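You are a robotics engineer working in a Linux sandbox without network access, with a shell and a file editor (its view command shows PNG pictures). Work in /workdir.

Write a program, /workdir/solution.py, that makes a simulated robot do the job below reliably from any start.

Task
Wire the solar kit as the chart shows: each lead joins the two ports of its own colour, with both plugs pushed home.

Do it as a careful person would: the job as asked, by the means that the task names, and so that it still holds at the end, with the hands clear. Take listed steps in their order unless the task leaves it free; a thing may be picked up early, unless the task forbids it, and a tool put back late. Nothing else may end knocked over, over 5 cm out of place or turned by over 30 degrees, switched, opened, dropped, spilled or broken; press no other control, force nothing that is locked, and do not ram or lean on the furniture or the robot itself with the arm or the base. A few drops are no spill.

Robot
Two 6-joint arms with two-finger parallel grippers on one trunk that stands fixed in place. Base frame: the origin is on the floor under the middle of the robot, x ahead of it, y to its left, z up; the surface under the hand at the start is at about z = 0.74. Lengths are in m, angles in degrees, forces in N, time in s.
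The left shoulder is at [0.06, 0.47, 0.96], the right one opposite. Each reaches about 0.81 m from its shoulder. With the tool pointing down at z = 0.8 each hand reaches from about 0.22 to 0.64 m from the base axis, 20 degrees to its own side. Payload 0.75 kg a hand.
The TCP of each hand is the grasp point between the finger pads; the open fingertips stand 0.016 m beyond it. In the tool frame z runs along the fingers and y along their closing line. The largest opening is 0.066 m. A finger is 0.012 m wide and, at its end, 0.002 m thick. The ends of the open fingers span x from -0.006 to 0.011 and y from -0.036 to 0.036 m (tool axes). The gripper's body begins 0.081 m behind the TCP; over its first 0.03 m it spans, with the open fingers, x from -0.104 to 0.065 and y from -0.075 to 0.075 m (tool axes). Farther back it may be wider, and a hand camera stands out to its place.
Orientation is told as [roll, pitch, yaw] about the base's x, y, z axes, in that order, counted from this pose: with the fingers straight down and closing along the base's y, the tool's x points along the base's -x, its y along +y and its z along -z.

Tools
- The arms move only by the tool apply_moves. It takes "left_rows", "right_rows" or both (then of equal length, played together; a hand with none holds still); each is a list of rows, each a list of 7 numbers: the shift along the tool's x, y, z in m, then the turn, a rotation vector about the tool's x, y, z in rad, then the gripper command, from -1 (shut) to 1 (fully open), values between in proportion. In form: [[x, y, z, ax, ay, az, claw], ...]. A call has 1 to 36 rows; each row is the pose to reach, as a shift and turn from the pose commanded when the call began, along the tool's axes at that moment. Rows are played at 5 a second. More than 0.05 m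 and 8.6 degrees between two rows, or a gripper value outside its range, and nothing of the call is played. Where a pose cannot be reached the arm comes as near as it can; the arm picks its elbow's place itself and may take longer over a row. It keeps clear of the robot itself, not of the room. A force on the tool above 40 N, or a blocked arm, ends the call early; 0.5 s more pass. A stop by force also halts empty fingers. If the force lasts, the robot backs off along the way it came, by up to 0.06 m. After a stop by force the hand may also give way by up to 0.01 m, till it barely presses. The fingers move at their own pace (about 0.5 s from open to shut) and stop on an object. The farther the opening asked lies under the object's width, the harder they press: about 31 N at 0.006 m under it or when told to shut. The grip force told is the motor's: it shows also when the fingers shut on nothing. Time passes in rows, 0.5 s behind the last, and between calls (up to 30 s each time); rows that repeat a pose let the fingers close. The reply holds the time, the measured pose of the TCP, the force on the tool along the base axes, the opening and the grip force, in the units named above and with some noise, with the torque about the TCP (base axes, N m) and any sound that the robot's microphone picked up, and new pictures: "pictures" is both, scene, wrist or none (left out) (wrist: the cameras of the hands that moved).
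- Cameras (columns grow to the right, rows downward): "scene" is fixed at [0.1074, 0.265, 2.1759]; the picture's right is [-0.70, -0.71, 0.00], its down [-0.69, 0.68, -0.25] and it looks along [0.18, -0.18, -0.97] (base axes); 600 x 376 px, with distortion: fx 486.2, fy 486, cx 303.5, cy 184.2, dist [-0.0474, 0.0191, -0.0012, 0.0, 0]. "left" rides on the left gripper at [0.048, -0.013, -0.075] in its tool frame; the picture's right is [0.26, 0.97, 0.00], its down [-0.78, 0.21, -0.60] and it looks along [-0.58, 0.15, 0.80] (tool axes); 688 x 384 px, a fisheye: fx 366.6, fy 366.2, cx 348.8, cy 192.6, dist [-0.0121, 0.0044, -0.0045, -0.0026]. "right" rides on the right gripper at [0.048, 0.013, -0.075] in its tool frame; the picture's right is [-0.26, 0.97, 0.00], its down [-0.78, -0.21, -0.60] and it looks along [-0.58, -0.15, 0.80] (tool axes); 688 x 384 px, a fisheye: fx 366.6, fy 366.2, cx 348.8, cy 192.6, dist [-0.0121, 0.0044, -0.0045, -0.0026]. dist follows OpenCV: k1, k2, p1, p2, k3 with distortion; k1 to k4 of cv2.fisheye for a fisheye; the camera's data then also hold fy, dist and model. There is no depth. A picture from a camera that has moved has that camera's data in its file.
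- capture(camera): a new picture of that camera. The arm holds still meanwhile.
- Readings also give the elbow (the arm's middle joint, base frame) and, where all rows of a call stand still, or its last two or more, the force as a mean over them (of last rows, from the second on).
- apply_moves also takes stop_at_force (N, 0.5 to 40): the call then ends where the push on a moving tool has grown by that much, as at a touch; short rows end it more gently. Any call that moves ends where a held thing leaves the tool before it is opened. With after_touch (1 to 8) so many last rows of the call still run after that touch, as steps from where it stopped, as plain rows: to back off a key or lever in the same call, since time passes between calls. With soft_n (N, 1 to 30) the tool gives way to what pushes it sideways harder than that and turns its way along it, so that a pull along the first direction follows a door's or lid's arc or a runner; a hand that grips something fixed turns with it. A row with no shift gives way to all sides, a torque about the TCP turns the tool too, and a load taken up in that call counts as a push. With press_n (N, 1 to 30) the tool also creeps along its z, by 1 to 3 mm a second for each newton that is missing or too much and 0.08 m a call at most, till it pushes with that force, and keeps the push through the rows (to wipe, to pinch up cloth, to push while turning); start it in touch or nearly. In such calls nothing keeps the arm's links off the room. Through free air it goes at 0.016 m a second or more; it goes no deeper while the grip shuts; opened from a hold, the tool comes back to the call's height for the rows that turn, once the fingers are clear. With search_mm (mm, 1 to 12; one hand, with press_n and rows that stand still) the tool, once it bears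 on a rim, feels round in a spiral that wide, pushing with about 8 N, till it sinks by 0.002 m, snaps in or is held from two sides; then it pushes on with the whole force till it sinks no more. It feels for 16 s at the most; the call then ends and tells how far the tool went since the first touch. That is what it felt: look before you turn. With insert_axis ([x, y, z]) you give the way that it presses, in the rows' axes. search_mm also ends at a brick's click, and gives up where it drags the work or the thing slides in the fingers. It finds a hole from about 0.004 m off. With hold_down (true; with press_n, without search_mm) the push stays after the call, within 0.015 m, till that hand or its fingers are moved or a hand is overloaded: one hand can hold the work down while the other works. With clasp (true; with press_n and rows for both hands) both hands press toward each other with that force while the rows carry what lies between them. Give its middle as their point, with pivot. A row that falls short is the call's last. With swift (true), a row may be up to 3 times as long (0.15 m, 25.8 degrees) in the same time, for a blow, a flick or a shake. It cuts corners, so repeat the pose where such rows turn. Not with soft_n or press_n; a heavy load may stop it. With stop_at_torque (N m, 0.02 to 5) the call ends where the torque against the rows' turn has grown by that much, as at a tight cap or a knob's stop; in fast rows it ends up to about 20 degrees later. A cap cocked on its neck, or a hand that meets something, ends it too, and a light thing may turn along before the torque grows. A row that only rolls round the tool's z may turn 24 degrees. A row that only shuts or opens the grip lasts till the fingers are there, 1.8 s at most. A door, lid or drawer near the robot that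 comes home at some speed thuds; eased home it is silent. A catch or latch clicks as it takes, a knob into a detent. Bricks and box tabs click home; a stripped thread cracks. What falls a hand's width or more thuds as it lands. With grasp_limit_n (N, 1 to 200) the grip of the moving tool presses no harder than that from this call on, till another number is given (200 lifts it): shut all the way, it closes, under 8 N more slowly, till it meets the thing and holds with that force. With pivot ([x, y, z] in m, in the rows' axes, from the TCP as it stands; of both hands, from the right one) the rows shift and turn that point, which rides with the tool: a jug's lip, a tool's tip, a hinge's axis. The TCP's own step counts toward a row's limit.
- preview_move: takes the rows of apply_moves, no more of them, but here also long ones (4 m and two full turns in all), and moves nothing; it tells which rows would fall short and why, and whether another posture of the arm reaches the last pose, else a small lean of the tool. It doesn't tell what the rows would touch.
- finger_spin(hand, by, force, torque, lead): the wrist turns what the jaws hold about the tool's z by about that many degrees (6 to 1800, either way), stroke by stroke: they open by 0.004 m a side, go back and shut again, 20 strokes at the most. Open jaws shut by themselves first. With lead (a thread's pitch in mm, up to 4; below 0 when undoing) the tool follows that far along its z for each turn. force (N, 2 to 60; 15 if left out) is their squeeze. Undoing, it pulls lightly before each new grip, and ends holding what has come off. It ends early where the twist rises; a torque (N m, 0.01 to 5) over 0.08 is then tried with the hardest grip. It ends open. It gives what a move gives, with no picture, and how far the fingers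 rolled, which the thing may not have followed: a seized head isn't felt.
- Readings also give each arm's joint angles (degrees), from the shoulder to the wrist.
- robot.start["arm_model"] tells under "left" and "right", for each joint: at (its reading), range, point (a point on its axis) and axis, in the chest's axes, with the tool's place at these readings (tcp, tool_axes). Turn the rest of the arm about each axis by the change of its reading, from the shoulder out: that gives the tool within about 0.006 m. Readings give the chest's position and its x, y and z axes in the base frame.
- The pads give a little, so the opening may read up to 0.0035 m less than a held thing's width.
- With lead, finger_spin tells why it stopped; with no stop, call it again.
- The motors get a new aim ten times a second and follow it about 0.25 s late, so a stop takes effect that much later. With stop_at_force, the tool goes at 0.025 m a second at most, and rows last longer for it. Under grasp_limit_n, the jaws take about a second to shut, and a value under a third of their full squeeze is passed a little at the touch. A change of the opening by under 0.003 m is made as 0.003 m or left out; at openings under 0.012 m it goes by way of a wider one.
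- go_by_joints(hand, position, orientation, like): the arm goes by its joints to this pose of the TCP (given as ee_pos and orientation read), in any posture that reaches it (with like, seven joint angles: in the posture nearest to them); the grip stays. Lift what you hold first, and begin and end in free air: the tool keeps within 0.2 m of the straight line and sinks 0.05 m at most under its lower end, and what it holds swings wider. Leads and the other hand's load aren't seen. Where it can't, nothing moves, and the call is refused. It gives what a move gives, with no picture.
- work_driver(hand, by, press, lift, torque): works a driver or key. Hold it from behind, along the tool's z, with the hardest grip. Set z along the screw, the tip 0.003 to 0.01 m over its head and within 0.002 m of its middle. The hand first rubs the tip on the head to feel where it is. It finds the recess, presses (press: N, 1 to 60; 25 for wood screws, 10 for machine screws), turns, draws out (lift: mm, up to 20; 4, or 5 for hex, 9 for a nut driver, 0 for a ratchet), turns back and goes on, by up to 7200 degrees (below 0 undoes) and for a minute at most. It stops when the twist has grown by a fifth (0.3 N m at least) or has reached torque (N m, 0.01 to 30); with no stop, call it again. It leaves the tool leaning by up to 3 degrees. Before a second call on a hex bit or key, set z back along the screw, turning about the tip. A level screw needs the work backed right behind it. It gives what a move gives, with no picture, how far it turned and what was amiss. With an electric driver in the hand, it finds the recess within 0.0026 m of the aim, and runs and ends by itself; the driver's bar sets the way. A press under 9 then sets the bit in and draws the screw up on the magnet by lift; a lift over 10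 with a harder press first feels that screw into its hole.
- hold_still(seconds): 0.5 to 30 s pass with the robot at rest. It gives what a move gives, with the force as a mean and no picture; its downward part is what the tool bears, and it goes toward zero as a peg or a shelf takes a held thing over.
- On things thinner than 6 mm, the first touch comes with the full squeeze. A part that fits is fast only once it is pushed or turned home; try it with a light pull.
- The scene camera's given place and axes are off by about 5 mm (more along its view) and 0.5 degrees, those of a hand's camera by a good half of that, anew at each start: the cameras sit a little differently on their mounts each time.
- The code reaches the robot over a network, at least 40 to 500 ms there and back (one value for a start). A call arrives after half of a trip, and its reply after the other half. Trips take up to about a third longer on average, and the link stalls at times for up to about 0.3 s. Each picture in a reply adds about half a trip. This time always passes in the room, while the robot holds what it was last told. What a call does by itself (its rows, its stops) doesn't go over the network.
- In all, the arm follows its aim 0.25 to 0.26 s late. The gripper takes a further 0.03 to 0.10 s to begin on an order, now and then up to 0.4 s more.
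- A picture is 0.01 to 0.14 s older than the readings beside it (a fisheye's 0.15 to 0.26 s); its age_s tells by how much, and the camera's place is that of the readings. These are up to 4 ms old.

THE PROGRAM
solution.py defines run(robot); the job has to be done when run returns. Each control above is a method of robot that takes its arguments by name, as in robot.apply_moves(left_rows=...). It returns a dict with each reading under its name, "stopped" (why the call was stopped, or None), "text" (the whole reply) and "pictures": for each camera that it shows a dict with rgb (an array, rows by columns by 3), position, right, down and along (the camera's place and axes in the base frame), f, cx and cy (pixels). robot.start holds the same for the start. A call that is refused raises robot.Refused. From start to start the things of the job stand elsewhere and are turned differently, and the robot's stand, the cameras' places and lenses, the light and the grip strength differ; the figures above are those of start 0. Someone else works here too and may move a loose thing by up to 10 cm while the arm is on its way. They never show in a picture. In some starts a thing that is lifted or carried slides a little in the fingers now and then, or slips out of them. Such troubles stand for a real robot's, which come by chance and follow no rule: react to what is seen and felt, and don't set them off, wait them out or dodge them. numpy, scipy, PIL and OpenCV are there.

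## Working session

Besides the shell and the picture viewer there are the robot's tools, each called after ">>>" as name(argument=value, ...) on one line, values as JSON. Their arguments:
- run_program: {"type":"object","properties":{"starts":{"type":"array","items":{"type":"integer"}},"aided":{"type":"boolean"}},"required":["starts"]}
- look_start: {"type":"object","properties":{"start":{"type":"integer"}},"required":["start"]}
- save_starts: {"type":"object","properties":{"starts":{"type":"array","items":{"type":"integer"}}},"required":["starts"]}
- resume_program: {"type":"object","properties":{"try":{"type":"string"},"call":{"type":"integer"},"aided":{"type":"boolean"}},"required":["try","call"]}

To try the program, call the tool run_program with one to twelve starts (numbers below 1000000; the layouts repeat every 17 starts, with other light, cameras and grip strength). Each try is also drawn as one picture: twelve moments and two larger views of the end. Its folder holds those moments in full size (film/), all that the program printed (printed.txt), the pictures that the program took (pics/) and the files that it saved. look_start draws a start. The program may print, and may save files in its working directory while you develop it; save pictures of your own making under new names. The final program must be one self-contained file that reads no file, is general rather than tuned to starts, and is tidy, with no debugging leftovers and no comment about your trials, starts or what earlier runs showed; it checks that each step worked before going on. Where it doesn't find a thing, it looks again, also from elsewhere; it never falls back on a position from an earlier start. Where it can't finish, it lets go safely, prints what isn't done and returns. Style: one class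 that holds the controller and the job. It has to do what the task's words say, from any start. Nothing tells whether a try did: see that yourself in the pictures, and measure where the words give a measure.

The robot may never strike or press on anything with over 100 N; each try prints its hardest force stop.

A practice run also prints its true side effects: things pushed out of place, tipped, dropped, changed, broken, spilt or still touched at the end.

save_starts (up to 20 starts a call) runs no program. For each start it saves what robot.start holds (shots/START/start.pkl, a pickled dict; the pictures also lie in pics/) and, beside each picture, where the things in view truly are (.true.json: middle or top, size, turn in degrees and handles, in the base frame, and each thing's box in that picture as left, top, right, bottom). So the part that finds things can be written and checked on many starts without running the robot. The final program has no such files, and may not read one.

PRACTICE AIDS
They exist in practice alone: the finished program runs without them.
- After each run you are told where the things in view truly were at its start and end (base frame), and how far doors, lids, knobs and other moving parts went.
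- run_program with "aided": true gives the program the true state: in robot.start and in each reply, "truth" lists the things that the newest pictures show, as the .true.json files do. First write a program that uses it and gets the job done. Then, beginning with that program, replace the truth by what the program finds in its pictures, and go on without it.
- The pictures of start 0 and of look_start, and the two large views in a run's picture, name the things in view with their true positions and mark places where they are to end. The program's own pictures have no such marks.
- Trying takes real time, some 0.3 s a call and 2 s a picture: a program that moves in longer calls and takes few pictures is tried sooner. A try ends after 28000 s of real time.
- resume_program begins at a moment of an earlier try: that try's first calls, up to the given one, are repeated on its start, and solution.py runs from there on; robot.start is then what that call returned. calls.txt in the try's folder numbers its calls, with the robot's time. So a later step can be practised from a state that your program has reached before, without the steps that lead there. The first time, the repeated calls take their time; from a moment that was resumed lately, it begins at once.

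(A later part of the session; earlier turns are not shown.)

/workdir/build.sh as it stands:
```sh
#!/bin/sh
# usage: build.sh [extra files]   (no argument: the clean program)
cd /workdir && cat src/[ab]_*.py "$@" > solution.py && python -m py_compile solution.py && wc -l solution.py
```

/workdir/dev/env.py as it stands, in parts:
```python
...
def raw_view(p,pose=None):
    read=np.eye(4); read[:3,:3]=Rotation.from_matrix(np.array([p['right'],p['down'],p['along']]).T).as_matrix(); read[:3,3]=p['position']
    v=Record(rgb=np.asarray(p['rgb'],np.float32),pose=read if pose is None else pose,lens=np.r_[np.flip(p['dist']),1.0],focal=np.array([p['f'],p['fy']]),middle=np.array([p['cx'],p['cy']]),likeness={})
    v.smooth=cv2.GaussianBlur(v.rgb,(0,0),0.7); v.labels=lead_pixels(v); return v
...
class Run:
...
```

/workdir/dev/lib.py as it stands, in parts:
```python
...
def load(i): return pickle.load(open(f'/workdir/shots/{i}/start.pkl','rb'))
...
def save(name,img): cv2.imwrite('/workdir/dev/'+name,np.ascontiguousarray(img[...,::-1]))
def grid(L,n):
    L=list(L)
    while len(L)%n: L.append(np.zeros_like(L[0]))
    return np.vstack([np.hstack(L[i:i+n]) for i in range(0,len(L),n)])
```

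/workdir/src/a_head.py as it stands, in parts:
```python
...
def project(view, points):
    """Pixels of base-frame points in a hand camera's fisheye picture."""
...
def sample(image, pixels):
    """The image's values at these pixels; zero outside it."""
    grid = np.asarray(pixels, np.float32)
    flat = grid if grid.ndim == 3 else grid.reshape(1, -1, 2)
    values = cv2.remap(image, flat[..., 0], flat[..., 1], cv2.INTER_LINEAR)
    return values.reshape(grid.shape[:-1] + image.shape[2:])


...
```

```bash
cd /workdir && cat src/b_zjob.py && cat src/z_dev.py
```

```text
    def survey_kit(self):
        """Look at the ports from many sides, which calibrates both arms."""
        routes = {"left": STATIONS, "right": STATIONS[:1] + STATIONS[:0:-1]}
        for stations in zip(*routes.values()):
            self.move({hand: [hand_pose((x, SIDE[hand] * y, z), lean, SIDE[hand] * yaw,
                                        SIDE[hand] * roll)]
                       for hand, (x, y, z, lean, yaw, roll) in zip(HANDS, stations)}, rest=2)
            for hand in HANDS:
                self.look(hand, at_ports=True)
        places = np.sort([port.along for colour in COLOURS for port in self.ports_of(colour)])
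        self.middle = np.median(places)

    def ports_of(self, colour):
        """The two ports of a colour, from left to right."""
        ports = sorted((port for port in self.ports if port.colour == colour),
                       key=lambda port: -port.seen)
        return sorted(ports[:2], key=lambda port: -port.along)

    def home(self, port, roll=None):
        """The pose of a plug that is pushed home in a port."""
        return self.face @ turned(port.roll if roll is None else roll,
                                  at=(-BODY[0] - HOME_GAP, port.along, 0))

    # ------------------------------------------------------------ getting about

    def travel(self, hand, *goals):
        """Up, across and down to the goals, with the other hand out of the way."""
        other = HANDS[hand == "left"]
        if SIDE[hand] * (goals[-1][1, 3] - self.goal[other][1, 3]) < 0.38:
            self.park(other)
        self.lag[hand] = np.zeros(6)
        route = [pose.copy() for pose in (self.pose(hand), goals[0])]
        for pose in route:
            pose[0, 3] = min(pose[0, 3], self.face[0, 3] - 0.06)
            pose[2, 3] = max(pose[2, 3], TRAVEL_HEIGHT)
        self.stroke(hand, *route, *goals, pace=0.03 if hand in self.held else 0.042)

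    def park(self, hand):
        self.travel(hand, hand_pose((0.35, SIDE[hand] * 0.40, 0.92), 0))

    # ------------------------------------------------------------ finding plugs

    def scan(self, place, yaw=0.0):
        """Look down on a place on the table and note the plugs that lie there."""
        hand = min(HANDS, key=lambda hand: abs(self.goal[hand][1, 3] - place[1])
                   + (SIDE[hand] * place[1] < -0.06))
        pose = shifted(hand_pose((*place[:2], LYING), 0, yaw), 0.07, -SIDE[hand] * 0.02, -0.17)
        pose[0, 3] = np.clip(pose[0, 3], 0.26, self.face[0, 3] - 0.1)
        self.opening[hand] = FULL_OPENING
        self.travel(hand, pose)
        view = self.look(hand)
        seated = [Record(colour=port.colour, pose=self.home(port))
                  for port in self.ports if port.wired]
        view.plugs = find_plugs(view, self.face[0, 3], seated)
        for plug in view.plugs:
            plug.aside = np.linalg.norm(plug.pose[:2, 3] - place[:2])
        self.loose = view.plugs + [
            old for old in self.loose
            if all(new.colour != old.colour or distance(new.pose, old.pose) > 0.03
                   for new in view.plugs)]
        return view

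    def find(self, colour):
        """The loose plugs of a colour as they lie now, from left to right."""
        wired = [port for port in self.ports_of(colour) if port.wired]
        hints = [plug.pose[:2, 3] for plug in self.loose if plug.colour == colour][:2 - len(wired)]
        if hints and np.ptp(hints, axis=0).max() < 0.12:
            hints = [np.mean(hints, 0)]
        likely = np.mean(hints, 0) if hints else np.array([0.42, wired[0].along if wired else 0])
        elsewhere = [np.array([0.42, y]) for y in np.arange(-0.48, 0.5, 0.16)
                     if all(abs(y - port.along) < LEAD_REACH + 0.1 for port in wired)]
        elsewhere.sort(key=lambda place: np.linalg.norm(place - likely))
        looks = [(place, 0) for place in hints + elsewhere]
        looks += [(place - (0.1, 0), 35 * np.sign(place[1])) for place in elsewhere]
        found = []
        for count, (place, yaw) in enumerate(looks, 1):
            plugs = [plug for plug in self.scan(place, yaw).plugs if plug.colour == colour]
            if plugs and min(plug.aside for plug in plugs) > 0.09:
                nearest = min(plugs, key=lambda plug: plug.aside).pose[:2, 3]
                plugs = [plug for plug in self.scan(nearest, yaw).plugs if plug.colour == colour]
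            found += [plug for plug in plugs
                      if all(distance(plug.pose, other.pose) > 0.012 for other in found)]
            if len(found) >= 2 - len(wired) or (found and count >= len(hints)):
                found = sorted(found, key=lambda plug: -plug.score)[:2 - len(wired)]
                self.loose = found + [plug for plug in self.loose if plug.colour != colour]
                return sorted(found, key=lambda plug: -plug.pose[1, 3])
        raise Trouble(f"no loose {colour} plug was found")

    # ------------------------------------------------------------ planning

    def grips(self, hand, poses, leans, turns=(0,)):
        """Ways to grip plugs at these poses: the hold, the twist that eases it and its worth."""
        options = []
        for lean, turn, twist in product(leans, turns, (0, -9, 9)):
            hold = hand_pose(GRIP_POINT, lean, turn)
            grasp = poses @ turned(yaw=twist) @ hold
            margin = self.margin_along(hand, shifted(grasp, z=-0.05), grasp)
            worth = np.minimum(margin, 10) - 0.15 * abs(lean - 42) - 0.4 * abs(twist) - turn / 60
            options.append(Record(hand=hand, hold=hold, twist=twist,
                                  worth=np.where(margin > 2, worth, -np.inf)))
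        return options

    def roll_for(self, hand, hold, port):
        """The roll about the pin that suits the arm best at a port, and its worth."""
        rolls = np.arange(-30, 31, 10)
        homes = np.array([self.home(port, roll) for roll in rolls])
        margin = self.margin_along(hand, shifted(homes, -0.05) @ hold, homes @ hold)
        pushing = joint_margin(self.arm[hand], self.posture(hand, shifted(homes, 0.015) @ hold))
        margin = np.minimum(margin, pushing)
        worth = np.where(margin > 3, np.minimum(margin, 12) - 0.15 * np.abs(rolls), -np.inf)
        return rolls[worth.argmax()], worth.max()

    def direct_grips(self, poses, port):
        """Grips with which plugs at these poses can go straight into the port."""
        options = [grip for hand in HANDS for grip in self.grips(hand, poses, LEANS)]
        for grip in options:
            if grip.worth.max() > -np.inf:
                grip.worth = grip.worth + self.roll_for(grip.hand, grip.hold, port)[1]
        return options

    def direct_grip(self, plug, port):
        best = max(self.direct_grips(plug.pose, port), key=lambda grip: grip.worth)
        return best if best.worth > -np.inf else None

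    # ------------------------------------------------------------ handling a plug

    def pick(self, plug, grip):
        """Grip a plug by its sides and lift it."""
        hand, hold = grip.hand, turned(yaw=grip.twist) @ grip.hold
        self.opening[hand] = NARROW_OPENING + 0.0004 * abs(grip.twist)
        self.travel(hand, *(shifted(plug.pose @ hold, z=-back) for back in (0.09, 0.05)))
        self.settle(hand)
        seen = fit_plug(self.look(hand), plug.colour, plug.pose, DOUBT_LYING)
        if seen.score < 0.55:
            raise Trouble(f"the {plug.colour} plug is not where it was")
        lying = turned(yaw=heading(seen.pose), at=seen.pose[:3, 3])
        lying[2, 3] = max(lying[2, 3], LYING)
        for back in (0.026, 0.010, 0):
            self.stroke(hand, shifted(lying @ hold, z=-back))
            self.settle(hand, 0.6)
        self.set_fingers(hand, 0.0)
        if not 0.0115 < self.reading[hand + "_opening"] < 0.0145:
            raise Trouble(f"the {plug.colour} plug is not squarely in the fingers")
        self.loose = [other for other in self.loose if other is not plug]
        self.held[hand] = Record(colour=plug.colour, hold=grip.hold.copy())
        self.held[hand].hold[[0, 2], 3] = (inverse(lying) @ self.pose(hand))[[0, 2], 3]

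    def held_pose(self, hand):
        return self.pose(hand) @ inverse(self.held[hand].hold)

    def measure_hold(self, hand, at_ports=False):
        """Look how the plug sits in the fingers."""
        held = self.held[hand]
        if self.reading[hand + "_opening"] < 0.008:
            raise Trouble(f"the {held.colour} plug has slipped out")
        view = self.look(hand, at_ports)
        plug = fit_plug(view, held.colour, self.held_pose(hand), DOUBT_HELD)
        if plug.score < 0.7:
            for x, pitch in product((-0.006, 0, 0.006), (-20, 0, 20)):
                guess = self.held_pose(hand) @ turned(pitch=pitch, at=(x, 0, 0))
                other = fit_plug(view, held.colour, guess, DOUBT_HELD)
                plug = other if other.score > plug.score + 0.05 else plug
        if plug.score < 0.5:
            raise Trouble(f"the {held.colour} plug has slipped")
        held.hold = inverse(plug.pose) @ self.pose(hand)

    def let_go(self, hand):
        """Open the fingers and draw them back along their own line."""
        self.set_fingers(hand, NARROW_OPENING)
        self.held.pop(hand, None)
        self.move({hand: [shifted(self.pose(hand), z=-0.055)]}, pace=0.015, rest=1)

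    def lay_down(self, hand, spot):
        held = self.held[hand]
        self.travel(hand, raised(spot, 0.04) @ held.hold)
        self.settle(hand)
        self.measure_hold(hand)
        self.stroke(hand, raised(spot, 0.015) @ held.hold)
        self.settle(hand, 0.6)
        self.stroke(hand, raised(spot, 0.001) @ held.hold)
        self.let_go(hand)
        self.loose.insert(0, Record(colour=held.colour, pose=spot))

    def pin_at(self, hand, port):
        """How far the held pin is short of home, and how far across the port's axis."""
        x, *across = carried(inverse(self.home(port)) @ self.held_pose(hand), PIN_TIP) - PIN_TIP
        return -x, np.array(across)

    def holding(self, hand, port, short, across=(0, 0)):
        """The tool's pose that holds the plug there."""
        return shifted(self.home(port), -short, *across) @ self.held[hand].hold

    def press(self, hand, port, short, across, force):
        """Push along the pin, by aiming each soft joint as far on as that force bends it."""
        arm, (ahead, aside) = self.arm[hand], self.face[:3, :2].T
        angles = solve_joints(arm, self.holding(hand, port, short, across))
        lever = levers(arm, angles, carried(self.held_pose(hand), PIN_TIP))
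        waist = force * lever[0] @ ahead
        excess = waist - np.clip(waist, -MOST_WAIST_TORQUE, MOST_WAIST_TORQUE)
        load = force * ahead - aside * excess / (lever[0] @ aside)
        self.move({hand: [tool_at(arm, angles + lever @ load / JOINT_STIFFNESS)]}, 0.008, rest=1)

    def push(self, hand, port, aim):
        """Push ever harder till the plug snaps in, unless the pin has missed the hole."""
        short, across = PIN_LENGTH, aim
        for force in PUSH_FORCES:
            self.press(hand, port, min(short, PIN_LENGTH) - 0.001, (across + aim) / 2, force)
            before, (short, across) = short, self.pin_at(hand, port)
            if "snap" in self.reading["text"]:
                return True
            stuck = force > PUSH_FORCES[0] and before - short < 0.0004
            if stuck and (short > 0.0065 or np.linalg.norm(self.reading[hand + "_force"]) > 33):
                break
        return False

    def insert(self, hand, port):
        """Line the held plug up with the port and push it home; after a miss, try beside it."""
        colour = self.held[hand].colour
        port.roll, _ = self.roll_for(hand, self.held[hand].hold, port)
        self.travel(hand, raised(self.holding(hand, port, 0.085), 0.03),
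                    self.holding(hand, port, 0.075), self.holding(hand, port, 0.05))
        misses = []
        while True:
            self.settle(hand)
            self.measure_hold(hand, at_ports=True)
            aim = next_aim(misses)
            for short, share in ((0.026, 0.8), (0.020, 0.5), (0.0165, 0.5), (0.0135, 0.5)):
                self.stroke(hand, self.holding(hand, port, short, aim), pace=0.007)
                self.settle(hand, share)
            self.stroke(hand, self.holding(hand, port, PIN_LENGTH, aim))
            snapped = self.push(hand, port, aim)
            short, across = self.pin_at(hand, port)
            self.press(hand, port, short, across, 0)
            if snapped or short < 0.0065:
                break
            misses.append(across)
            self.stroke(hand, self.holding(hand, port, 0.07), self.holding(hand, port, 0.05),
                        pace=0.015)
            if len(misses) > 6:
                raise Trouble(f"the {colour} plug did not find its hole")
        self.let_go(hand)
        plug = fit_plug(self.look(hand), colour, self.home(port), DOUBT_SEATED)
        port.wired = snapped and plug.score > 0.4

    # ------------------------------------------------------------ the job

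    def relay(self, plug, port):
        """Lay a plug on a free spot from which a hand can take it to its port."""
        spots = np.array([turned(yaw=yaw, at=(x, y, LYING)) for yaw in (-40, -20, 0, 20, 40)
                          for x in np.arange(0.30, self.face[0, 3] - 0.08, 0.015)
                          for y in np.arange(-0.12, 0.121, 0.01)])
        onward = np.max([grip.worth for grip in self.direct_grips(spots, port)], 0)
        onward += 50 * np.sign(port.along) * spots[:, 1, 3]
        view = self.scan(np.array([0.40, 0.0]))
        near = np.array(list(product(np.arange(-0.04, 0.031, 0.002), np.arange(-0.03, 0.031, 0.002),
                                     [-0.004], [1])))
        taken = ~(labels_at(view, np.einsum("nij,kj->nki", spots, near)[..., :3]) < 0)
        room = np.where(taken, plug_distance(near[:, :3]), 0.02).min(1)
        best = Record(worth=-np.inf)
        for hand in HANDS:
            for grip in self.grips(hand, plug.pose, LEANS[::2] + (20, 10, 0), (0, 180)):
                if grip.worth > -np.inf:
                    grasps = spots @ grip.hold
                    margin = self.margin_along(hand, raised(grasps, 0.04), grasps)
                    worth = grip.worth + onward + np.minimum(margin, 10) + 1000 * room
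                    worth = np.where(margin > 2, worth, -np.inf)
                    if worth.max() > best.worth:
                        best = Record(worth=worth.max(), grip=grip, spot=spots[worth.argmax()])
        if best.worth == -np.inf:
            raise Trouble(f"no hand can take the {plug.colour} plug")
        self.pick(plug, best.grip)
        self.lay_down(best.grip.hand, best.spot)

    def tow(self, hand, mate):
        """Carry the held plug so far out that its cord draws the other plug to the middle."""
        out = turned(at=(0.40, SIDE[hand] * (LEAD_REACH + 0.02), TRAVEL_HEIGHT - 0.02))
        self.travel(hand, out @ self.held[hand].hold)
        mate.pose = frame((0.38, 0, LYING))

    def advance(self, colour):
        """Take one plug of a lead to its port, or nearer to it."""
        ports = [port for port in self.ports_of(colour) if not port.wired]
        plugs = self.find(colour)
        middle = np.mean([plug.pose[1, 3] for plug in plugs])
        port = max(ports, key=lambda port: abs(port.along - middle))
        plug = max(plugs, key=lambda plug: 0.03 * np.sign(port.along - middle)
                   * np.sign(plug.pose[1, 3] - middle) - plug.crowding
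                   + 0.1 * (self.direct_grip(plug, port) is not None)
                   - abs(plug.pose[1, 3] - port.along) / 4)
        grip = self.direct_grip(plug, port)
        if not grip:
            return self.relay(plug, port)
        self.pick(plug, grip)
        for mate, other in product(plugs, ports):
            if mate is not plug and other is not port and SIDE[grip.hand] * mate.pose[1, 3] < 0:
                if not self.direct_grip(mate, other):
                    self.tow(grip.hand, mate)
        self.insert(grip.hand, port)

    def wire(self, colour):
        for _ in range(7):
            if all(port.wired for port in self.ports_of(colour)):
                return
            try:
                self.advance(colour)
            except Trouble as trouble:
                print(trouble)
                for hand in HANDS:
                    if self.opening[hand] < 0.02:
                        self.let_go(hand)

    def run(self):
        if not self.ports:
            self.survey_kit()
            for y in (0.0, 0.2, 0.4, -0.2, -0.4):
                self.scan(np.array([0.42, y]))
            self.order = sorted(COLOURS, key=lambda colour: min(
                [abs(plug.pose[1, 3]) for plug in self.loose if plug.colour == colour], default=1))
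        for colour in self.order:
            self.wire(colour)
        for hand in HANDS:
            self.park(hand)


def run(robot):
    SolarKitWiring(robot).run()


# ======================= development wrapper
import pickle as _pickle, time as _time, traceback as _tb, sys as _sys, os as _os
np.set_printoptions(linewidth=220,suppress=True,precision=1)
_LOG=dict(calls=[],views=[],fits=[],events=[])
class _Abort(Exception): pass
class _Robot:
    def __init__(s,r): s.r=r; s.start=r.start; s.Refused=r.Refused; s.n=0; s.truth=[]
    def __getattr__(s,name):
        f=getattr(s.r,name)
        def call(**k):
            try: rep=f(**k)
            finally: s.n+=1
            s.truth=rep.get('truth',[])
            _LOG['calls'].append((name,k,{'n':s.n,**{a:b for a,b in rep.items() if a!='pictures'}}))
            if name=='capture':
                p=rep['pictures'][k['camera']]
                _LOG.setdefault('pics',{})[s.n]=dict(p,rgb=cv2.imencode('.png',np.asarray(p['rgb'],np.uint8))[1],truth=s.truth)
            return rep
        return call
def _say(w,*a): print('%3d %5.0f'%(w.robot.n,w.reading['t']),*a)
def _extra(r): return [l[:110] for l in r['text'].split('\n') if not l.startswith(('left_','right_','t:','chest','left joints','right joints','stops so far','taken','truth'))] or ''
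def _wrap(name,before=None,after=None):
    if not hasattr(SolarKitWiring,name): return
    f=getattr(SolarKitWiring,name)
    def g(w,*a,**k):
        if before: before(w,*a,**k)
        r=f(w,*a,**k)
        if after: after(w,r,*a,**k)
        return r
    setattr(SolarKitWiring,name,g)
def _callers():
    f=_sys._getframe(2); out=[]
    while f:
        if not f.f_code.co_name.startswith(('_','<')) and f.f_code.co_name not in ('g','move','stroke'): out.append(f.f_code.co_name)
        f=f.f_back
    return out
def _state(w,hand):
    m=gap(w.goal[hand],w.pose(hand)); r=w.reading
    return '%s P%s miss%s F%s op %.1f'%(hand[0],(w.pose(hand)[:3,3]*1000).round(),m[:3]*1000,np.round(r[hand+'_force']),r[hand+'_opening']*1000)
def _view(w,v,hand,*a,**k):
    v.n=w.robot.n; v.tool=w.pose(hand)
    _LOG['views'].append({k:x for k,x in vars(v).items() if k in ('n','hand','pose','read','joints','lens','focal','middle','tool')})
    _LOG['views'][-1].update(caller=_callers()[0],face=w.face,seated=[(p.colour,w.home(p)) for p in w.ports if p.wired])
_wrap('look',after=_view)
def _moved(w,ok,goals,*a,**k):
    caller=_callers()[0]
    for hand in goals:
        if caller=='insert' and hand in w.held:
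            s,c=w.pin_at(hand,w._port); w._trail.append('%.1f(%.1f,%.1f)'%(s*1000,*(c*1000)))
        if caller!='press' and (not ok or caller in _VERBOSE or _extra(w.reading)): _say(w,'    ',caller,_state(w,hand),_extra(w.reading))
_VERBOSE={'set_fingers'}
_wrap('move',after=_moved)
def _pressed(w,r,hand,port,short,across,force):
    s,c=w.pin_at(hand,port); t=w.reading['text']
    w._trail.append('F%d:%.1f(%.1f,%.1f)[%.0f]%s'%(force,s*1000,*(c*1000),np.linalg.norm(w.reading[hand+'_force']),_extra(w.reading)))
    if force==0: _say(w,'     push',' '.join(w._trail)); w._trail=[]
_wrap('press',after=_pressed)
_fit_plug=fit_plug
def fit_plug(view,colour,guess,doubt,*a,**k):
    r=_fit_plug(view,colour,guess,doubt,*a,**k); caller=_sys._getframe(1).f_code.co_name
    _LOG['fits'].append(dict(n=getattr(view,'n',None) or _W.robot.n,caller=caller,colour=colour,guess=guess,doubt=doubt,pose=r.pose,score=r.score))
    if caller!='find_plugs':
        d=gap(inverse(guess)@r.pose,np.eye(4)); print('%3d       '%_W.robot.n,'    fit',caller,colour,'%.2f'%r.score,d[:3]*1000,np.degrees(d[3:]),_true(r))
    return r
def _true(p):
    T=[t for t in _W.robot.truth if t['name']==p.colour+' plug']
    if not T: return ''
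    t=min(T,key=lambda t:np.linalg.norm(t['centre']-p.pose[:3,3])); return 'true%s yaw%+.0f tilt%d'%(((t['centre']-p.pose[:3,3])*1000).round(),(t['yaw']-heading(p.pose))%180-90,t['tilt'])
_pp=lambda p:'%s(%.0f,%.0f,%.0f)%.2f/%.2f'%(p.colour[:3],p.pose[0,3]*1000,p.pose[1,3]*1000,heading(p.pose),p.score,getattr(p,'crowding',0))
_lean=lambda h:np.degrees(np.arctan2(h[0,2],-h[2,2]))
_wrap('scan',after=lambda w,v,place,*a,**k:_say(w,'  scan',v.hand[0],(np.array(place[:2])*1000).round(),' '.join(map(_pp,v.plugs))))
_wrap('pick',before=lambda w,p,g,*a,**k:_say(w,'PICK',g.hand,_pp(p),'lean %.0f twist %d at %.0f worth %.1f'%(_lean(g.hold),g.twist,g.hold[0,3]*1000,g.worth)))
def _ins(w,hand,port):
    w._port=port; w._trail=[]; _say(w,'INSERT',hand,port.colour,'%.0f'%(port.along*1000),'roll %.0f worth %.1f'%w.roll_for(hand,w.held[hand].hold,port))
_wrap('insert',before=_ins,after=lambda w,r,hand,port:_say(w,'WIRED' if port.wired else 'NOT WIRED',port.colour))
_wrap('lay_down',before=lambda w,hand,s,*a:_say(w,'LAY',hand,s[:2,3]*1000,'%.0f'%heading(s)))
_wrap('tow',before=lambda w,hand,*a:_say(w,'TOW',hand))
def _cal(w,*a):
    _say(w,'CAL',len(w.sightings),w.face[:3,3]*1000,'%.2f'%heading(w.face),' '.join('%s%d/%d'%(p.colour[:3],round(float(p.along)*1000),p.seen) for p in sorted(w.ports,key=lambda p:-p.along)))
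_wrap('survey_kit',after=_cal)
def _checkpoint(w,*a):
    if _SCENE: w.robot.capture(camera='scene')
    _say(w,'== ADVANCE',*a); _pickle.dump({k:v for k,v in vars(w).items() if k not in ('robot','reading')},open('ck_%d.pkl'%w.robot.n,'wb'))
    w._steps=getattr(w,'_steps',0)+1
    if w._steps-1.5*sum(p.wired for p in w.ports)>_PATIENCE: raise _Abort()
_SCENE=True; _PATIENCE=9
_wrap('advance',before=_checkpoint)
def run(robot):
    global _W
    t=_time.process_time(); _W=w=SolarKitWiring(_Robot(robot))
    if robot.start['t']>1:
        name=open('/workdir/dev/resume.txt').read().strip(); vars(w).update(_pickle.load(open(name,'rb'))); w._steps=1.5*sum(p.wired for p in w.ports)
        w.robot.n=int(name.split('ck_')[1][:-4])
    try: w.run()
    except Exception: print(_tb.format_exc())
    _cal(w); print('cpu %.0f'%(_time.process_time()-t),'wired',sum(p.wired for p in w.ports))
    w.robot.capture(camera='scene')
    _LOG['end']=dict(face=w.face,errors=w.errors,ports=[vars(p) for p in w.ports],sightings=[vars(s) for s in w.sightings])
    _pickle.dump(_LOG,open('log.pkl','wb'))
```

```bash
cd /workdir && ./build.sh src/z_dev.py
```

```text
1115 solution.py
```

>>> run_program(starts=[3], aided=true)

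```text
start 3: the program ran to its end; ended at 147 s after 86 calls; force stops 4, the hardest at 40 N; side effects: none; picture: runs/011_start3/film.png
truly, at the start (base frame, m): yellow lead middle [0.313, 0.209, 0.744]; yellow plug middle [0.406, 0.295, 0.747], turned -60.0 degrees; yellow plug middle [0.437, 0.245, 0.747], turned -65.0 degrees; red lead middle [0.364, -0.097, 0.744]; red plug middle [0.485, -0.073, 0.747], turned -94.0 degrees; red plug middle [0.492, -0.128, 0.747], turned -91.0 degrees; white lead middle [0.351, -0.022, 0.744]; white plug middle [0.461, 0.045, 0.747], turned -71.0 degrees; white plug middle [0.479, -0.012, 0.747], turned -72.0 degrees; orange lead middle [0.345, -0.382, 0.744]; orange plug middle [0.473, -0.388, 0.747], turned -107.0 degrees; orange plug middle [0.455, -0.445, 0.747], turned -107.0 degrees; green lead middle [0.311, 0.336, 0.743]; green plug middle [0.417, 0.407, 0.747], turned -70.0 degrees; green plug middle [0.438, 0.351, 0.747], turned -70.0 degrees; blue lead middle [0.35, -0.31, 0.744]
truly, at the end (base frame, m): yellow lead middle [0.379, -0.198, 0.747]; yellow plug middle [0.36, -0.069, 0.751], turned -3.0 degrees; yellow plug middle [0.405, -0.078, 0.747], turned 2.0 degrees; red lead middle [0.366, -0.111, 0.743]; red plug middle [0.487, -0.079, 0.747], turned -73.0 degrees; red plug middle [0.492, -0.128, 0.747], turned -91.0 degrees; white lead middle [0.354, -0.044, 0.744]; white plug middle [0.469, -0.008, 0.747], turned -84.0 degrees; white plug middle [0.48, -0.023, 0.747], turned -74.0 degrees; orange lead middle [0.344, -0.382, 0.744]; orange plug middle [0.473, -0.388, 0.747], turned -107.0 degrees; orange plug middle [0.454, -0.45, 0.747], turned -110.0 degrees; green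 lead middle [0.311, 0.336, 0.743]; green plug middle [0.417, 0.407, 0.747], turned -70.0 degrees; green plug middle [0.438, 0.351, 0.747], turned -70.0 degrees; blue lead middle [0.35, -0.31, 0.744]
 [-2.2  0.2  0.1] [-1.2  0.2  0.4] 
 68   109 NOT WIRED purple
 69   109 == ADVANCE purple
 71   114   scan l [380.   0.] yel(370,109,80)0.88/0.00 yel(405,79,-110)0.87/0.00 red(483,-78,-5)1.00/0.00 whi(482,-25,16)0.80/0.44 whi(464,-14,28)0.98/0.37 pur(416,-24,75)0.71/0.45
 71   114 PICK right pur(416,-24,75)0.71/0.45 lean 42 twist 0 at -4 worth 20.5
 74            fit pick purple 0.73 [4.3 0.8 1. ] [ 0.4 -0.7  3. ] 
 78   132      set_fingers r P[416. -23. 762.] miss[-0.2 -0.1  0.1] F[-5. -6.  6.] op 12.9 
 78   132 INSERT right purple -418 roll -10 worth 10.5
 80            fit measure_hold purple 0.51 [-0.6 -0.5  0.5] [1.2 5.  0.6] 
 80            fit measure_hold purple 0.50 [3.8 0.  0.3] [ 0.6 24.4  0.8] 
 80            fit measure_hold purple 0.51 [1.8 0.2 1.9] [ 1.1  7.  -0.8] 
 80            fit measure_hold purple 0.70 [ 6.3 -0.9 -2.6] [-0.2  2.6  1.9] 
 80            fit measure_hold purple 0.49 [ 1.4 -0.7 -0.8] [ 0.5 20.8  2.3] 
 80            fit measure_hold purple 0.51 [-0.6 -0.5  0.5] [1.2 5.  0.6] 
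 80            fit measure_hold purple 0.51 [-3.5  0.1  0.2] [  0.7 -12.7  -0.2] 
 80            fit measure_hold purple 0.49 [-3.2 -1.   0. ] [ 0.9 19.4  2.8] 
 80            fit measure_hold purple 0.51 [-3.5 -1.  -0.9] [0.8 1.2 2.1] 
 80            fit measure_hold purple 0.41 [ 1.2 -1.6 -0.2] [ 0.6 -5.8  0.8] 
 82   143      insert r P[ 468. -417.  790.] miss[16.4  3.8  8. ] F[-3.  2.  0.] op 12.9 ['stopped in row 3 (right hand): the force on the tool passed its limit at 40 N (the readings are from after the']
the right hand was stopped on its way
 83   144      set_fingers r P[ 467. -417.  789.] miss[16.9  4.3  9.3] F[-1.  0. -6.] op 24.9 
 85   146 == ADVANCE purple
Traceback (most recent call last):
  File "solution.py", line 1110, in run
    try: w.run()
         ~~~~~^^
  File "solution.py", line 1008, in run
    self.wire(colour)
    ~~~~~~~~~^^^^^^^^
  File "solution.py", line 993, in wire
    self.advance(colour)
    ~~~~~~~~~~~~^^^^^^^^
  File "solution.py", line 1042, in g
    if before: before(w,*a,**k)
               ~~~~~~^^^^^^^^^^
  File "solution.py", line 1101, in _checkpoint
    if w._steps-1.5*sum(p.wired for p in w.ports)>_PATIENCE: raise _Abort()
                                                             ^^^^^^^^^^^^^^
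<run_path>._Abort

 85   146 CAL 52 [535.3   0.  782.2] -0.76 yel379/4 red271/5 whi179/4 yel102/4 red66/3 whi30/3 ora-6/3 gre-42/4 blu-78/4 pur-114/3 ora-181/2 gre-261/4 blu-344/5 pur-418/4
cpu 12 wired 0
```

```bash
cd /workdir && cat runs/011_start3/printed.txt | cut -c1-420 | head -80; ls runs/011_start3 runs/011_start3/pics | head -80
```

```text
 21    33 CAL 51 [535.7   0.  782.1] -0.71 yel379/4 red271/5 whi180/4 yel102/4 red66/3 whi30/3 ora-6/3 gre-42/4 blu-78/4 pur-114/3 ora-181/2 gre-261/3 blu-343/5 pur-418/4
 23    38   scan l [420.   0.] yel(437,239,-150)0.94/0.00 red(484,-77,-5)1.00/0.00 whi(479,-17,18)1.00/0.00 whi(462,41,17)1.00/0.00 blu(471,-288,23)0.87/0.18 blu(446,-234,22)1.00/0.09 pur(389,54,-17)1.00/0.02 pur(404,113,-15)0.86/0.09
 25    41   scan l [420. 200.] yel(440,240,23)1.00/0.00 yel(396,283,32)0.67/0.00 gre(410,395,-139)0.62/0.06 pur(389,54,-20)1.00/0.02 pur(406,113,-16)0.65/0.00
 27    44   scan l [420. 400.] yel(399,286,29)0.68/0.00 gre(444,347,17)1.00/0.00 gre(422,403,19)1.00/0.00 pur(406,112,-19)1.00/0.11
 29    48   scan r [ 420. -200.] red(490,-134,-1)1.00/0.00 ora(424,-447,-32)0.60/0.00 blu(446,-235,23)1.00/0.00 blu(459,-291,-178)0.56/0.06 pur(389,53,-17)1.00/0.00 pur(406,111,-15)0.91/0.03
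 31    51   scan r [ 420. -400.] ora(449,-451,-19)1.00/0.00 ora(469,-394,-20)1.00/0.00
 32    51 == ADVANCE white
the left hand cannot reach [ 0.4 -0.   0.9]
 34    54 == ADVANCE white
the left hand cannot reach [ 0.4 -0.   0.9]
 35    54 == ADVANCE white
the left hand cannot reach [ 0.4 -0.   0.9]
 36    54 == ADVANCE white
the left hand cannot reach [ 0.4 -0.   0.9]
 37    54 == ADVANCE white
the left hand cannot reach [ 0.4 -0.   0.9]
 38    54 == ADVANCE white
the left hand cannot reach [ 0.4 -0.   0.9]
 39    54 == ADVANCE white
the left hand cannot reach [ 0.4 -0.   0.9]
 40    54 == ADVANCE purple
 42    60   scan l [398.  82.] yel(406,289,32)1.00/0.00 whi(462,41,18)1.00/0.00 whi(480,-16,-165)0.93/0.00 blu(445,-233,26)1.00/0.06 pur(389,54,-17)1.00/0.00 pur(406,113,-14)1.00/0.02
 42    60 PICK right pur(389,54,-17)1.00/0.00 lean 42 twist 9 at -4 worth 10.4
 45            fit pick purple 1.00 [ 1.7  0.3 -1.4] [0.9 1.4 0.3] 
 49    76      set_fingers r P[387.  57. 763.] miss[-0.6 -2.7 -1.3] F[ -4. -12.   5.] op 12.9 
 49    76 TOW right
 50    81 INSERT right purple -418 roll -10 worth 10.4
 52            fit measure_hold purple 0.53 [ 2.5  0.4 -0.1] [-1.4 -7.8  2.1] 
 52            fit measure_hold purple 0.56 [ 6.8  0.7 -1.2] [-1.2  9.6  2.9] 
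 52            fit measure_hold purple 0.54 [7.  0.5 0.7] [-1.2 -6.1  1.2] 
 52            fit measure_hold purple 0.60 [ 7.3 -0.2 -0.4] [-1.9 -9.4 -2.1] 
 52            fit measure_hold purple 0.60 [ 2.3  0.5 -0.4] [-1.   7.   3.1] 
 52            fit measure_hold purple 0.53 [ 2.5  0.4 -0.1] [-1.4 -7.8  2.1] 
 52            fit measure_hold purple 0.68 [ 2.3 -0.2 -0.7] [ -0.8 -18.5  -1.2] 
 52            fit measure_hold purple 0.59 [-2.  -0.2 -0. ] [-0.2  4.3  1.4] 
 52            fit measure_hold purple 0.62 [-2.  -0.2 -0.3] [-0.3 -8.2  0.8] 
 52            fit measure_hold purple 0.47 [-1.1  0.1  1.3] [  0.3 -13.    1.8] 
 65   106      push 27.5(0.2,-0.1) 20.6(0.6,0.4) 16.2(0.2,0.7) 14.3(0.5,-0.3) 10.0(0.3,-0.1) F3:7.4(0.2,1.4)[9] F9:6.1(-0.2,1.0)[20] F14:5.6(-0.4,0.8)[27] F18:1.5(-0.6,2.5)[27] F22:0.3(-0.3,2.2)[4]['stopped in row 3 (right hand): the force on the tool passed its limit at 40 N (the readings are from after the'] F25:0.0(-0.2,2.4)[3]['stopped in row 7 (right hand): the force on the tool passed its limit at 40 N (the rea
 66   107      set_fingers r P[ 508. -419.  802.] miss[-0.1  4.9  0.1] F[-6. -1.  2.] op 24.9 
 68            fit insert purple 0.48 [-2.2  0.2  0.1] [-1.2  0.2  0.4] 
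 68   109 NOT WIRED purple
 69   109 == ADVANCE purple
 71   114   scan l [380.   0.] yel(370,109,80)0.88/0.00 yel(405,79,-110)0.87/0.00 red(483,-78,-5)1.00/0.00 whi(482,-25,16)0.80/0.44 whi(464,-14,28)0.98/0.37 pur(416,-24,75)0.71/0.45
 71   114 PICK right pur(416,-24,75)0.71/0.45 lean 42 twist 0 at -4 worth 20.5
 74            fit pick purple 0.73 [4.3 0.8 1. ] [ 0.4 -0.7  3. ] 
 78   132      set_fingers r P[416. -23. 762.] miss[-0.2 -0.1  0.1] F[-5. -6.  6.] op 12.9 
 78   132 INSERT right purple -418 roll -10 worth 10.5
 80            fit measure_hold purple 0.51 [-0.6 -0.5  0.5] [1.2 5.  0.6] 
 80            fit measure_hold purple 0.50 [3.8 0.  0.3] [ 0.6 24.4  0.8] 
 80            fit measure_hold purple 0.51 [1.8 0.2 1.9] [ 1.1  7.  -0.8] 
 80            fit measure_hold purple 0.70 [ 6.3 -0.9 -2.6] [-0.2  2.6  1.9] 
 80            fit measure_hold purple 0.49 [ 1.4 -0.7 -0.8] [ 0.5 20.8  2.3] 
 80            fit measure_hold purple 0.51 [-0.6 -0.5  0.5] [1.2 5.  0.6] 
 80            fit measure_hold purple 0.51 [-3.5  0.1  0.2] [  0.7 -12.7  -0.2] 
 80            fit measure_hold purple 0.49 [-3.2 -1.   0. ] [ 0.9 19.4  2.8] 
 80            fit measure_hold purple 0.51 [-3.5 -1.  -0.9] [0.8 1.2 2.1] 
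 80            fit measure_hold purple 0.41 [ 1.2 -1.6 -0.2] [ 0.6 -5.8  0.8] 
 82   143      insert r P[ 468. -417.  790.] miss[16.4  3.8  8. ] F[-3.  2.  0.] op 12.9 ['stopped in row 3 (right hand): the force on the tool passed its limit at 40 N (the readings are from after the']
the right hand was stopped on its way
 83   144      set_fingers r P[ 467. -417.  789.] miss[16.9  4.3  9.3] F[-1.  0. -6.] op 24.9 
 85   146 == ADVANCE purple
Traceback (most recent call last):
  File "solution.py", line 1110, in run
    try: w.run()
         ~~~~~^^
  File "solution.py", line 1008, in run
    self.wire(colour)
    ~~~~~~~~~^^^^^^^^
  File "solution.py", line 993, in wire
    self.advance(colour)
    ~~~~~~~~~~~~^^^^^^^^
  File "solution.py", line 1042, in g
    if before: before(w,*a,**k)
               ~~~~~~^^^^^^^^^^
  File "solution.py", line 1101, in _checkpoint
    if w._steps-1.5*sum(p.wired for p in w.ports)>_PATIENCE: raise _Abort()
                                                             ^^^^^^^^^^^^^^
<run_path>._Abort

 85   146 CAL 52 [535.3   0.  782.2] -0.76 yel379/4 red271/5 whi179/4 yel102/4 red66/3 whi30/3 ora-6/3 gre-42/4 blu-78/4 pur-114/3 ora-181/2 gre-261/4 blu-344/5 pur-418/4
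runs/011_start3:
calls.txt
ck_32.pkl
ck_34.pkl
ck_35.pkl
ck_36.pkl
ck_37.pkl
ck_38.pkl
ck_39.pkl
ck_40.pkl
ck_69.pkl
ck_85.pkl
film
film.png
log.pkl
pics
printed.txt
solution.py

runs/011_start3/pics:
000_left.json
000_left.png
000_right.json
000_right.png
000_scene.json
000_scene.png
002_left.json
002_left.png
003_right.json
003_right.png
006_left.json
006_left.png
007_right.json
007_right.png
010_left.json
010_left.png
011_right.json
011_right.png
014_left.json
014_left.png
015_right.json
015_right.png
017_left.json
017_left.png
018_right.json
018_right.png
021_left.json
021_left.png
022_right.json
022_right.png
025_left.json
025_left.png
026_right.json
026_right.png
028_left.json
028_left.png
031_left.json
031_left.png
033_left.json
033_left.png
036_right.json
036_right.png
038_right.json
038_right.png
039_scene.json
039_scene.png
041_scene.json
041_scene.png
042_scene.json
042_scene.png
043_scene.json
043_scene.png
044_scene.json
044_scene.png
045_scene.json
045_scene.png
046_scene.json
046_scene.png
047_scene.json
047_scene.png
```

View /workdir/runs/011_start3/film.png

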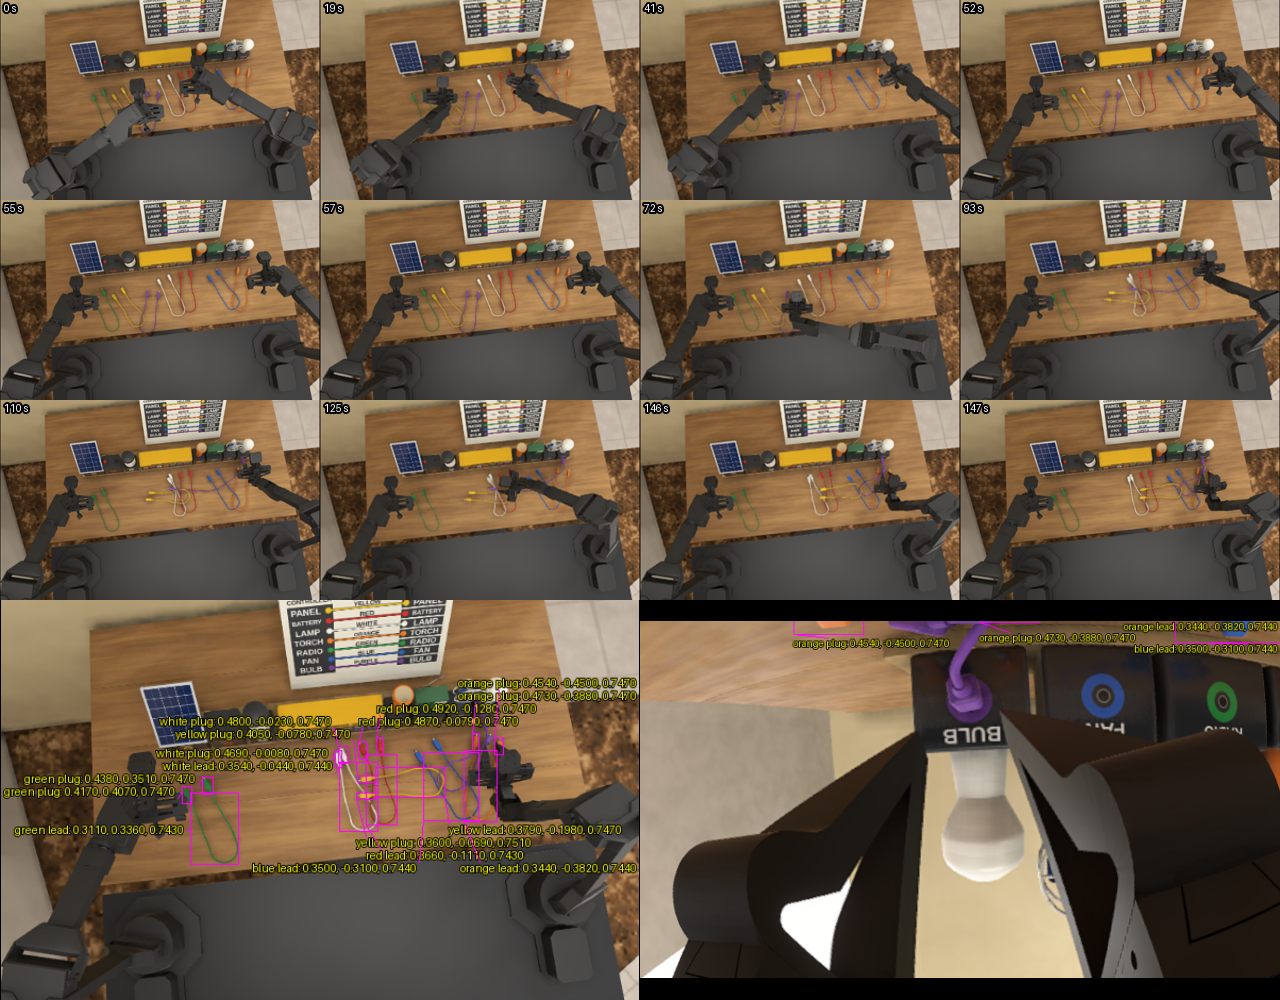

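```bash
cd /workdir && grep -n "push" runs/011_start3/printed.txt | cut -c1-1200; cat dev/env.py; cat dev/lib.py
```

```text
38: 65   106      push 27.5(0.2,-0.1) 20.6(0.6,0.4) 16.2(0.2,0.7) 14.3(0.5,-0.3) 10.0(0.3,-0.1) F3:7.4(0.2,1.4)[9] F9:6.1(-0.2,1.0)[20] F14:5.6(-0.4,0.8)[27] F18:1.5(-0.6,2.5)[27] F22:0.3(-0.3,2.2)[4]['stopped in row 3 (right hand): the force on the tool passed its limit at 40 N (the readings are from after the'] F25:0.0(-0.2,2.4)[3]['stopped in row 7 (right hand): the force on the tool passed its limit at 40 N (the readings are from after the'] F27:-0.2(-0.1,2.9)[3]['stopped in row 8 (right hand): the force on the tool passed its limit at 40 N (the readings are from after the'] F0:0.2(-0.1,3.1)[5]
import sys,time,glob; sys.path.insert(0,'/workdir/dev')
from lib import *
exec(''.join(open(f).read() for f in sorted(glob.glob('/workdir/src/[ab]_*.py'))))
np.set_printoptions(suppress=True,precision=2,linewidth=220)
class Fake:
    def __init__(s,i): s.start=load(i)
def raw_view(p,pose=None):
    read=np.eye(4); read[:3,:3]=Rotation.from_matrix(np.array([p['right'],p['down'],p['along']]).T).as_matrix(); read[:3,3]=p['position']
    v=Record(rgb=np.asarray(p['rgb'],np.float32),pose=read if pose is None else pose,lens=np.r_[np.flip(p['dist']),1.0],focal=np.array([p['f'],p['fy']]),middle=np.array([p['cx'],p['cy']]),likeness={})
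    v.smooth=cv2.GaussianBlur(v.rgb,(0,0),0.7); v.labels=lead_pixels(v); return v
def overlay(im,view,fit,M=np.eye(3)[:2],col=(0,255,255),r=3):
    eye=carried(inverse(fit.pose),view.pose[:3,3]); pts,_=plug_outline(eye); uv=project(view,carried(fit.pose,pts))
    T=lambda p:tuple(np.round((M@np.r_[p,1])*4).astype(int))
    for p in uv: cv2.circle(im,T(p),r,col,-1,cv2.LINE_AA,2)
    cv2.circle(im,T(project(view,carried(fit.pose,(BODY[0]+PIN_LENGTH,0,0)))),10,(255,0,255),1,cv2.LINE_AA,2)
def draw(view,fit,size=300,text='',wide=0.033):
    c=project(view,fit.pose[:3,3]); span=wide/distance(fit.pose,view.pose)*view.focal[0]; k=size/2/span
    M=np.array([[-k,0,size/2+k*c[0]],[0,-k,size/2+k*c[1]]]); im=cv2.warpAffine(view.rgb,M,(size,size),flags=cv2.INTER_CUBIC).clip(0,255).astype(np.uint8)
    overlay(im,view,fit,M); cv2.putText(im,'%s %.2f'%(text,fit.score),(4,14),0,0.45,(255,255,255),1,cv2.LINE_AA); return im
def label_image(view):
    pal=np.array(list(COLOURS.values())+[(0,0,0)],np.uint8); return pal[view.labels.astype(int)]
class Run:
    def __init__(s,name):
        s.dir=glob.glob(f'/workdir/runs/{name}*')[0]; s.log=pickle.load(open(s.dir+'/log.pkl','rb')); s.V={v['n']:v for v in s.log['views']}
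        files=sorted((f for f in glob.glob(s.dir+'/pics/*.png') if not os.path.basename(f).startswith('000')),key=lambda f:int(os.path.basename(f).split('_')[0]))
        ns=[i+1 for i,c in enumerate(s.log['calls']) if c[0]=='capture']; s.file=dict(zip(ns[::-1],files[::-1]))
    def view(s,n):
        d=s.V[n]; v=raw_view(loadpic(s.file[n]),d['pose']); v.__dict__.update(d); return v
    def fits(s,caller=None): return [Record(**f) for f in s.log['fits'] if caller is None or f['caller'] in caller]
def states(R,start):
    w=SolarKitWiring(Fake(start)); out=[]
    for n,(name,k,rep) in enumerate(R.log['calls'],1):
        w.reading={**w.reading,**rep}
        if name!='apply_moves': continue
        whole=not rep['stopped'] and 'out of reach' not in rep['text']
        for hand in HANDS:
            rows=k.get(hand+'_rows')
            if not rows: continue
            w.aim[hand]=w.aim[hand]@frame(rows[-1][:3],rows[-1][3:6]) if whole else w.read_pose(hand)
            arm=w.arm[hand]; q=w.joints(hand); chain=np.array(links(arm,q)); tool=w.read_pose(hand)
            axes=np.einsum('nij,nj->ni',chain[:,:3,:3],arm.axes); pts=np.einsum('nij,nj->ni',chain[:,:3,:3],arm.points)+chain[:,:3,3]
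            J=np.vstack([np.cross(axes,tool[:3,3]-pts).T,axes.T]); W=np.r_[rep[hand+'_force'],rep[hand+'_moment']]
            out.append(Record(n=n,hand=hand,whole=whole,q=q,J=J,W=W,tau=-J.T@W,dq=np.linalg.solve(J,gap(w.aim[hand],tool)),aim=w.aim[hand],tool=tool,rows=len(rows),text=rep['text']))
    return out
import pickle, json, numpy as np, cv2, os
def load(i): return pickle.load(open(f'/workdir/shots/{i}/start.pkl','rb'))
def loadpic(path):
    p=json.load(open(path.replace('.png','.json')))
    p['rgb']=cv2.imread(path)[...,::-1].copy()
    return p
class Cam:
    def __init__(s,p):
        s.p=np.array(p['position'],float); R=np.array([p['right'],p['down'],p['along']],float).T
        u,_,vt=np.linalg.svd(R); s.R=u@vt
        s.K=np.array([[p['f'],0,p['cx']],[0,p.get('fy',p['f']),p['cy']],[0,0,1]]); s.d=np.array(p['dist'],float); s.fish=p['model']=='fisheye'; s.rgb=p['rgb']
    def projc(s,c):
        c=np.asarray(c,float)
        if s.fish:
            r=np.hypot(c[...,0],c[...,1])+1e-12; t=np.arctan2(r,c[...,2]); t2=t*t
            k=t*(1+t2*(s.d[0]+t2*(s.d[1]+t2*(s.d[2]+t2*s.d[3]))))/r
            x,y=c[...,0]*k,c[...,1]*k
        else:
            a,b=c[...,0]/c[...,2],c[...,1]/c[...,2]; r2=a*a+b*b; k1,k2,p1,p2,k3=s.d
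            k=1+r2*(k1+r2*(k2+r2*k3)); x=a*k+2*p1*a*b+p2*(r2+2*a*a); y=b*k+p1*(r2+2*b*b)+2*p2*a*b
        return np.stack([s.K[0,0]*x+s.K[0,2],s.K[1,1]*y+s.K[1,2]],-1)
    def proj(s,P): return s.projc((np.asarray(P,float)-s.p)@s.R)
    def rayc(s,uv):
        uv=np.asarray(uv,float); sh=uv.shape[:-1]; q=uv.reshape(-1,1,2)
        if s.fish:
            x=(q[:,0,0]-s.K[0,2])/s.K[0,0]; y=(q[:,0,1]-s.K[1,2])/s.K[1,1]; rd=np.hypot(x,y)+1e-12; t=rd.copy()
            for _ in range(8):
                t2=t*t; t=rd/(1+t2*(s.d[0]+t2*(s.d[1]+t2*(s.d[2]+t2*s.d[3]))))
            v=np.stack([x/rd*np.sin(t),y/rd*np.sin(t),np.cos(t)],-1)
        else:
            n=cv2.undistortPoints(q,s.K,s.d)[:,0]; v=np.c_[n,np.ones(len(n))]; v/=np.linalg.norm(v,axis=1)[:,None]
        return v.reshape(sh+(3,))
    def ray(s,uv): return s.rayc(uv)@s.R.T
    def onz(s,uv,z):
        r=s.ray(uv); return s.p+r*((z-s.p[2])/r[...,2])[...,None]
    def ortho(s,z=0.747,x=(0.15,0.75),y=(-0.6,0.6),res=0.001):
        X,Y=np.meshgrid(np.arange(x[1],x[0],-res),np.arange(y[1],y[0],-res),indexing='ij')
        uv=s.proj(np.stack([X,Y,np.full_like(X,z)],-1)).astype(np.float32)
        return cv2.remap(s.rgb,uv[...,0],uv[...,1],cv2.INTER_CUBIC)
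def save(name,img): cv2.imwrite('/workdir/dev/'+name,np.ascontiguousarray(img[...,::-1]))
def grid(L,n):
    L=list(L)
    while len(L)%n: L.append(np.zeros_like(L[0]))
    return np.vstack([np.hstack(L[i:i+n]) for i in range(0,len(L),n)])
```

```bash
cd /workdir && python - <<'E'
import re
s=open('dev/env.py').read()
old=s[s.index('class Run:'):s.index('def states')]
new='''class Run:
    def __init__(s,name):
        s.dir=sorted(glob.glob(f'/workdir/runs/{name}*'))[0]; s.log=pickle.load(open(s.dir+'/log.pkl','rb')); s.V={v['n']:v for v in s.log['views']}
    def pic(s,n):
        p=dict(s.log['pics'][n]); p['rgb']=cv2.imdecode(p['rgb'],1); return p
    def view(s,n):
        d=s.V[n]; v=raw_view(s.pic(n),d['pose']); v.__dict__.update(d); return v
    def scenes(s): return [n for n in s.log['pics'] if n not in s.V]
    def fits(s,caller=None): return [Record(**f) for f in s.log['fits'] if caller is None or f['caller'] in caller]
    def text(s,n): return [c[2]['text'] for c in s.log['calls'] if c[2]['n']==n][0]
def tag(im,t):
    im=np.ascontiguousarray(im).astype(np.uint8); cv2.putText(im,str(t),(4,16),0,0.55,(0,255,255),1,cv2.LINE_AA); return im
def top(view,x=(0.2,0.6),y=(-0.3,0.3),res=0.001,z=0.745):
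    X,Y=np.meshgrid(np.arange(x[1],x[0],-res),np.arange(y[1],y[0],-res),indexing='ij')
    return sample(view.rgb,project(view,np.stack([X,Y,np.full_like(X,z)],-1))).clip(0,255).astype(np.uint8)
'''
open('dev/env.py','w').write(s.replace(old,new))
E
cat > dev/t1.py <<'E'
exec(open('/workdir/dev/env.py').read())
R=Run('011')
for n in range(57,67): print(n,[l for l in R.text(n).split('\n') if not l.startswith(('left_','right_','t:','chest','left joints','right joints','truth'))])
ims=[tag(R.pic(n)['rgb'][::-1,::-1],n) for n in (23,25,45,52,68,71)]
save('v.png',grid(ims,2))
E
python dev/t1.py
```

```text
57 []
58 []
59 []
60 []
61 []
62 ['stops so far: 1, the hardest at 40 N', 'stopped in row 3 (right hand): the force on the tool passed its limit at 40 N (the readings are from after the stop); the commanded pose is now the measured one']
63 ['stops so far: 2, the hardest at 40 N', 'stopped in row 7 (right hand): the force on the tool passed its limit at 40 N (the readings are from after the stop); the commanded pose is now the measured one']
64 ['stops so far: 3, the hardest at 40 N', 'stopped in row 8 (right hand): the force on the tool passed its limit at 40 N (the readings are from after the stop); the commanded pose is now the measured one']
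65 ['stops so far: 3, the hardest at 40 N']
66 ['stops so far: 3, the hardest at 40 N']
```

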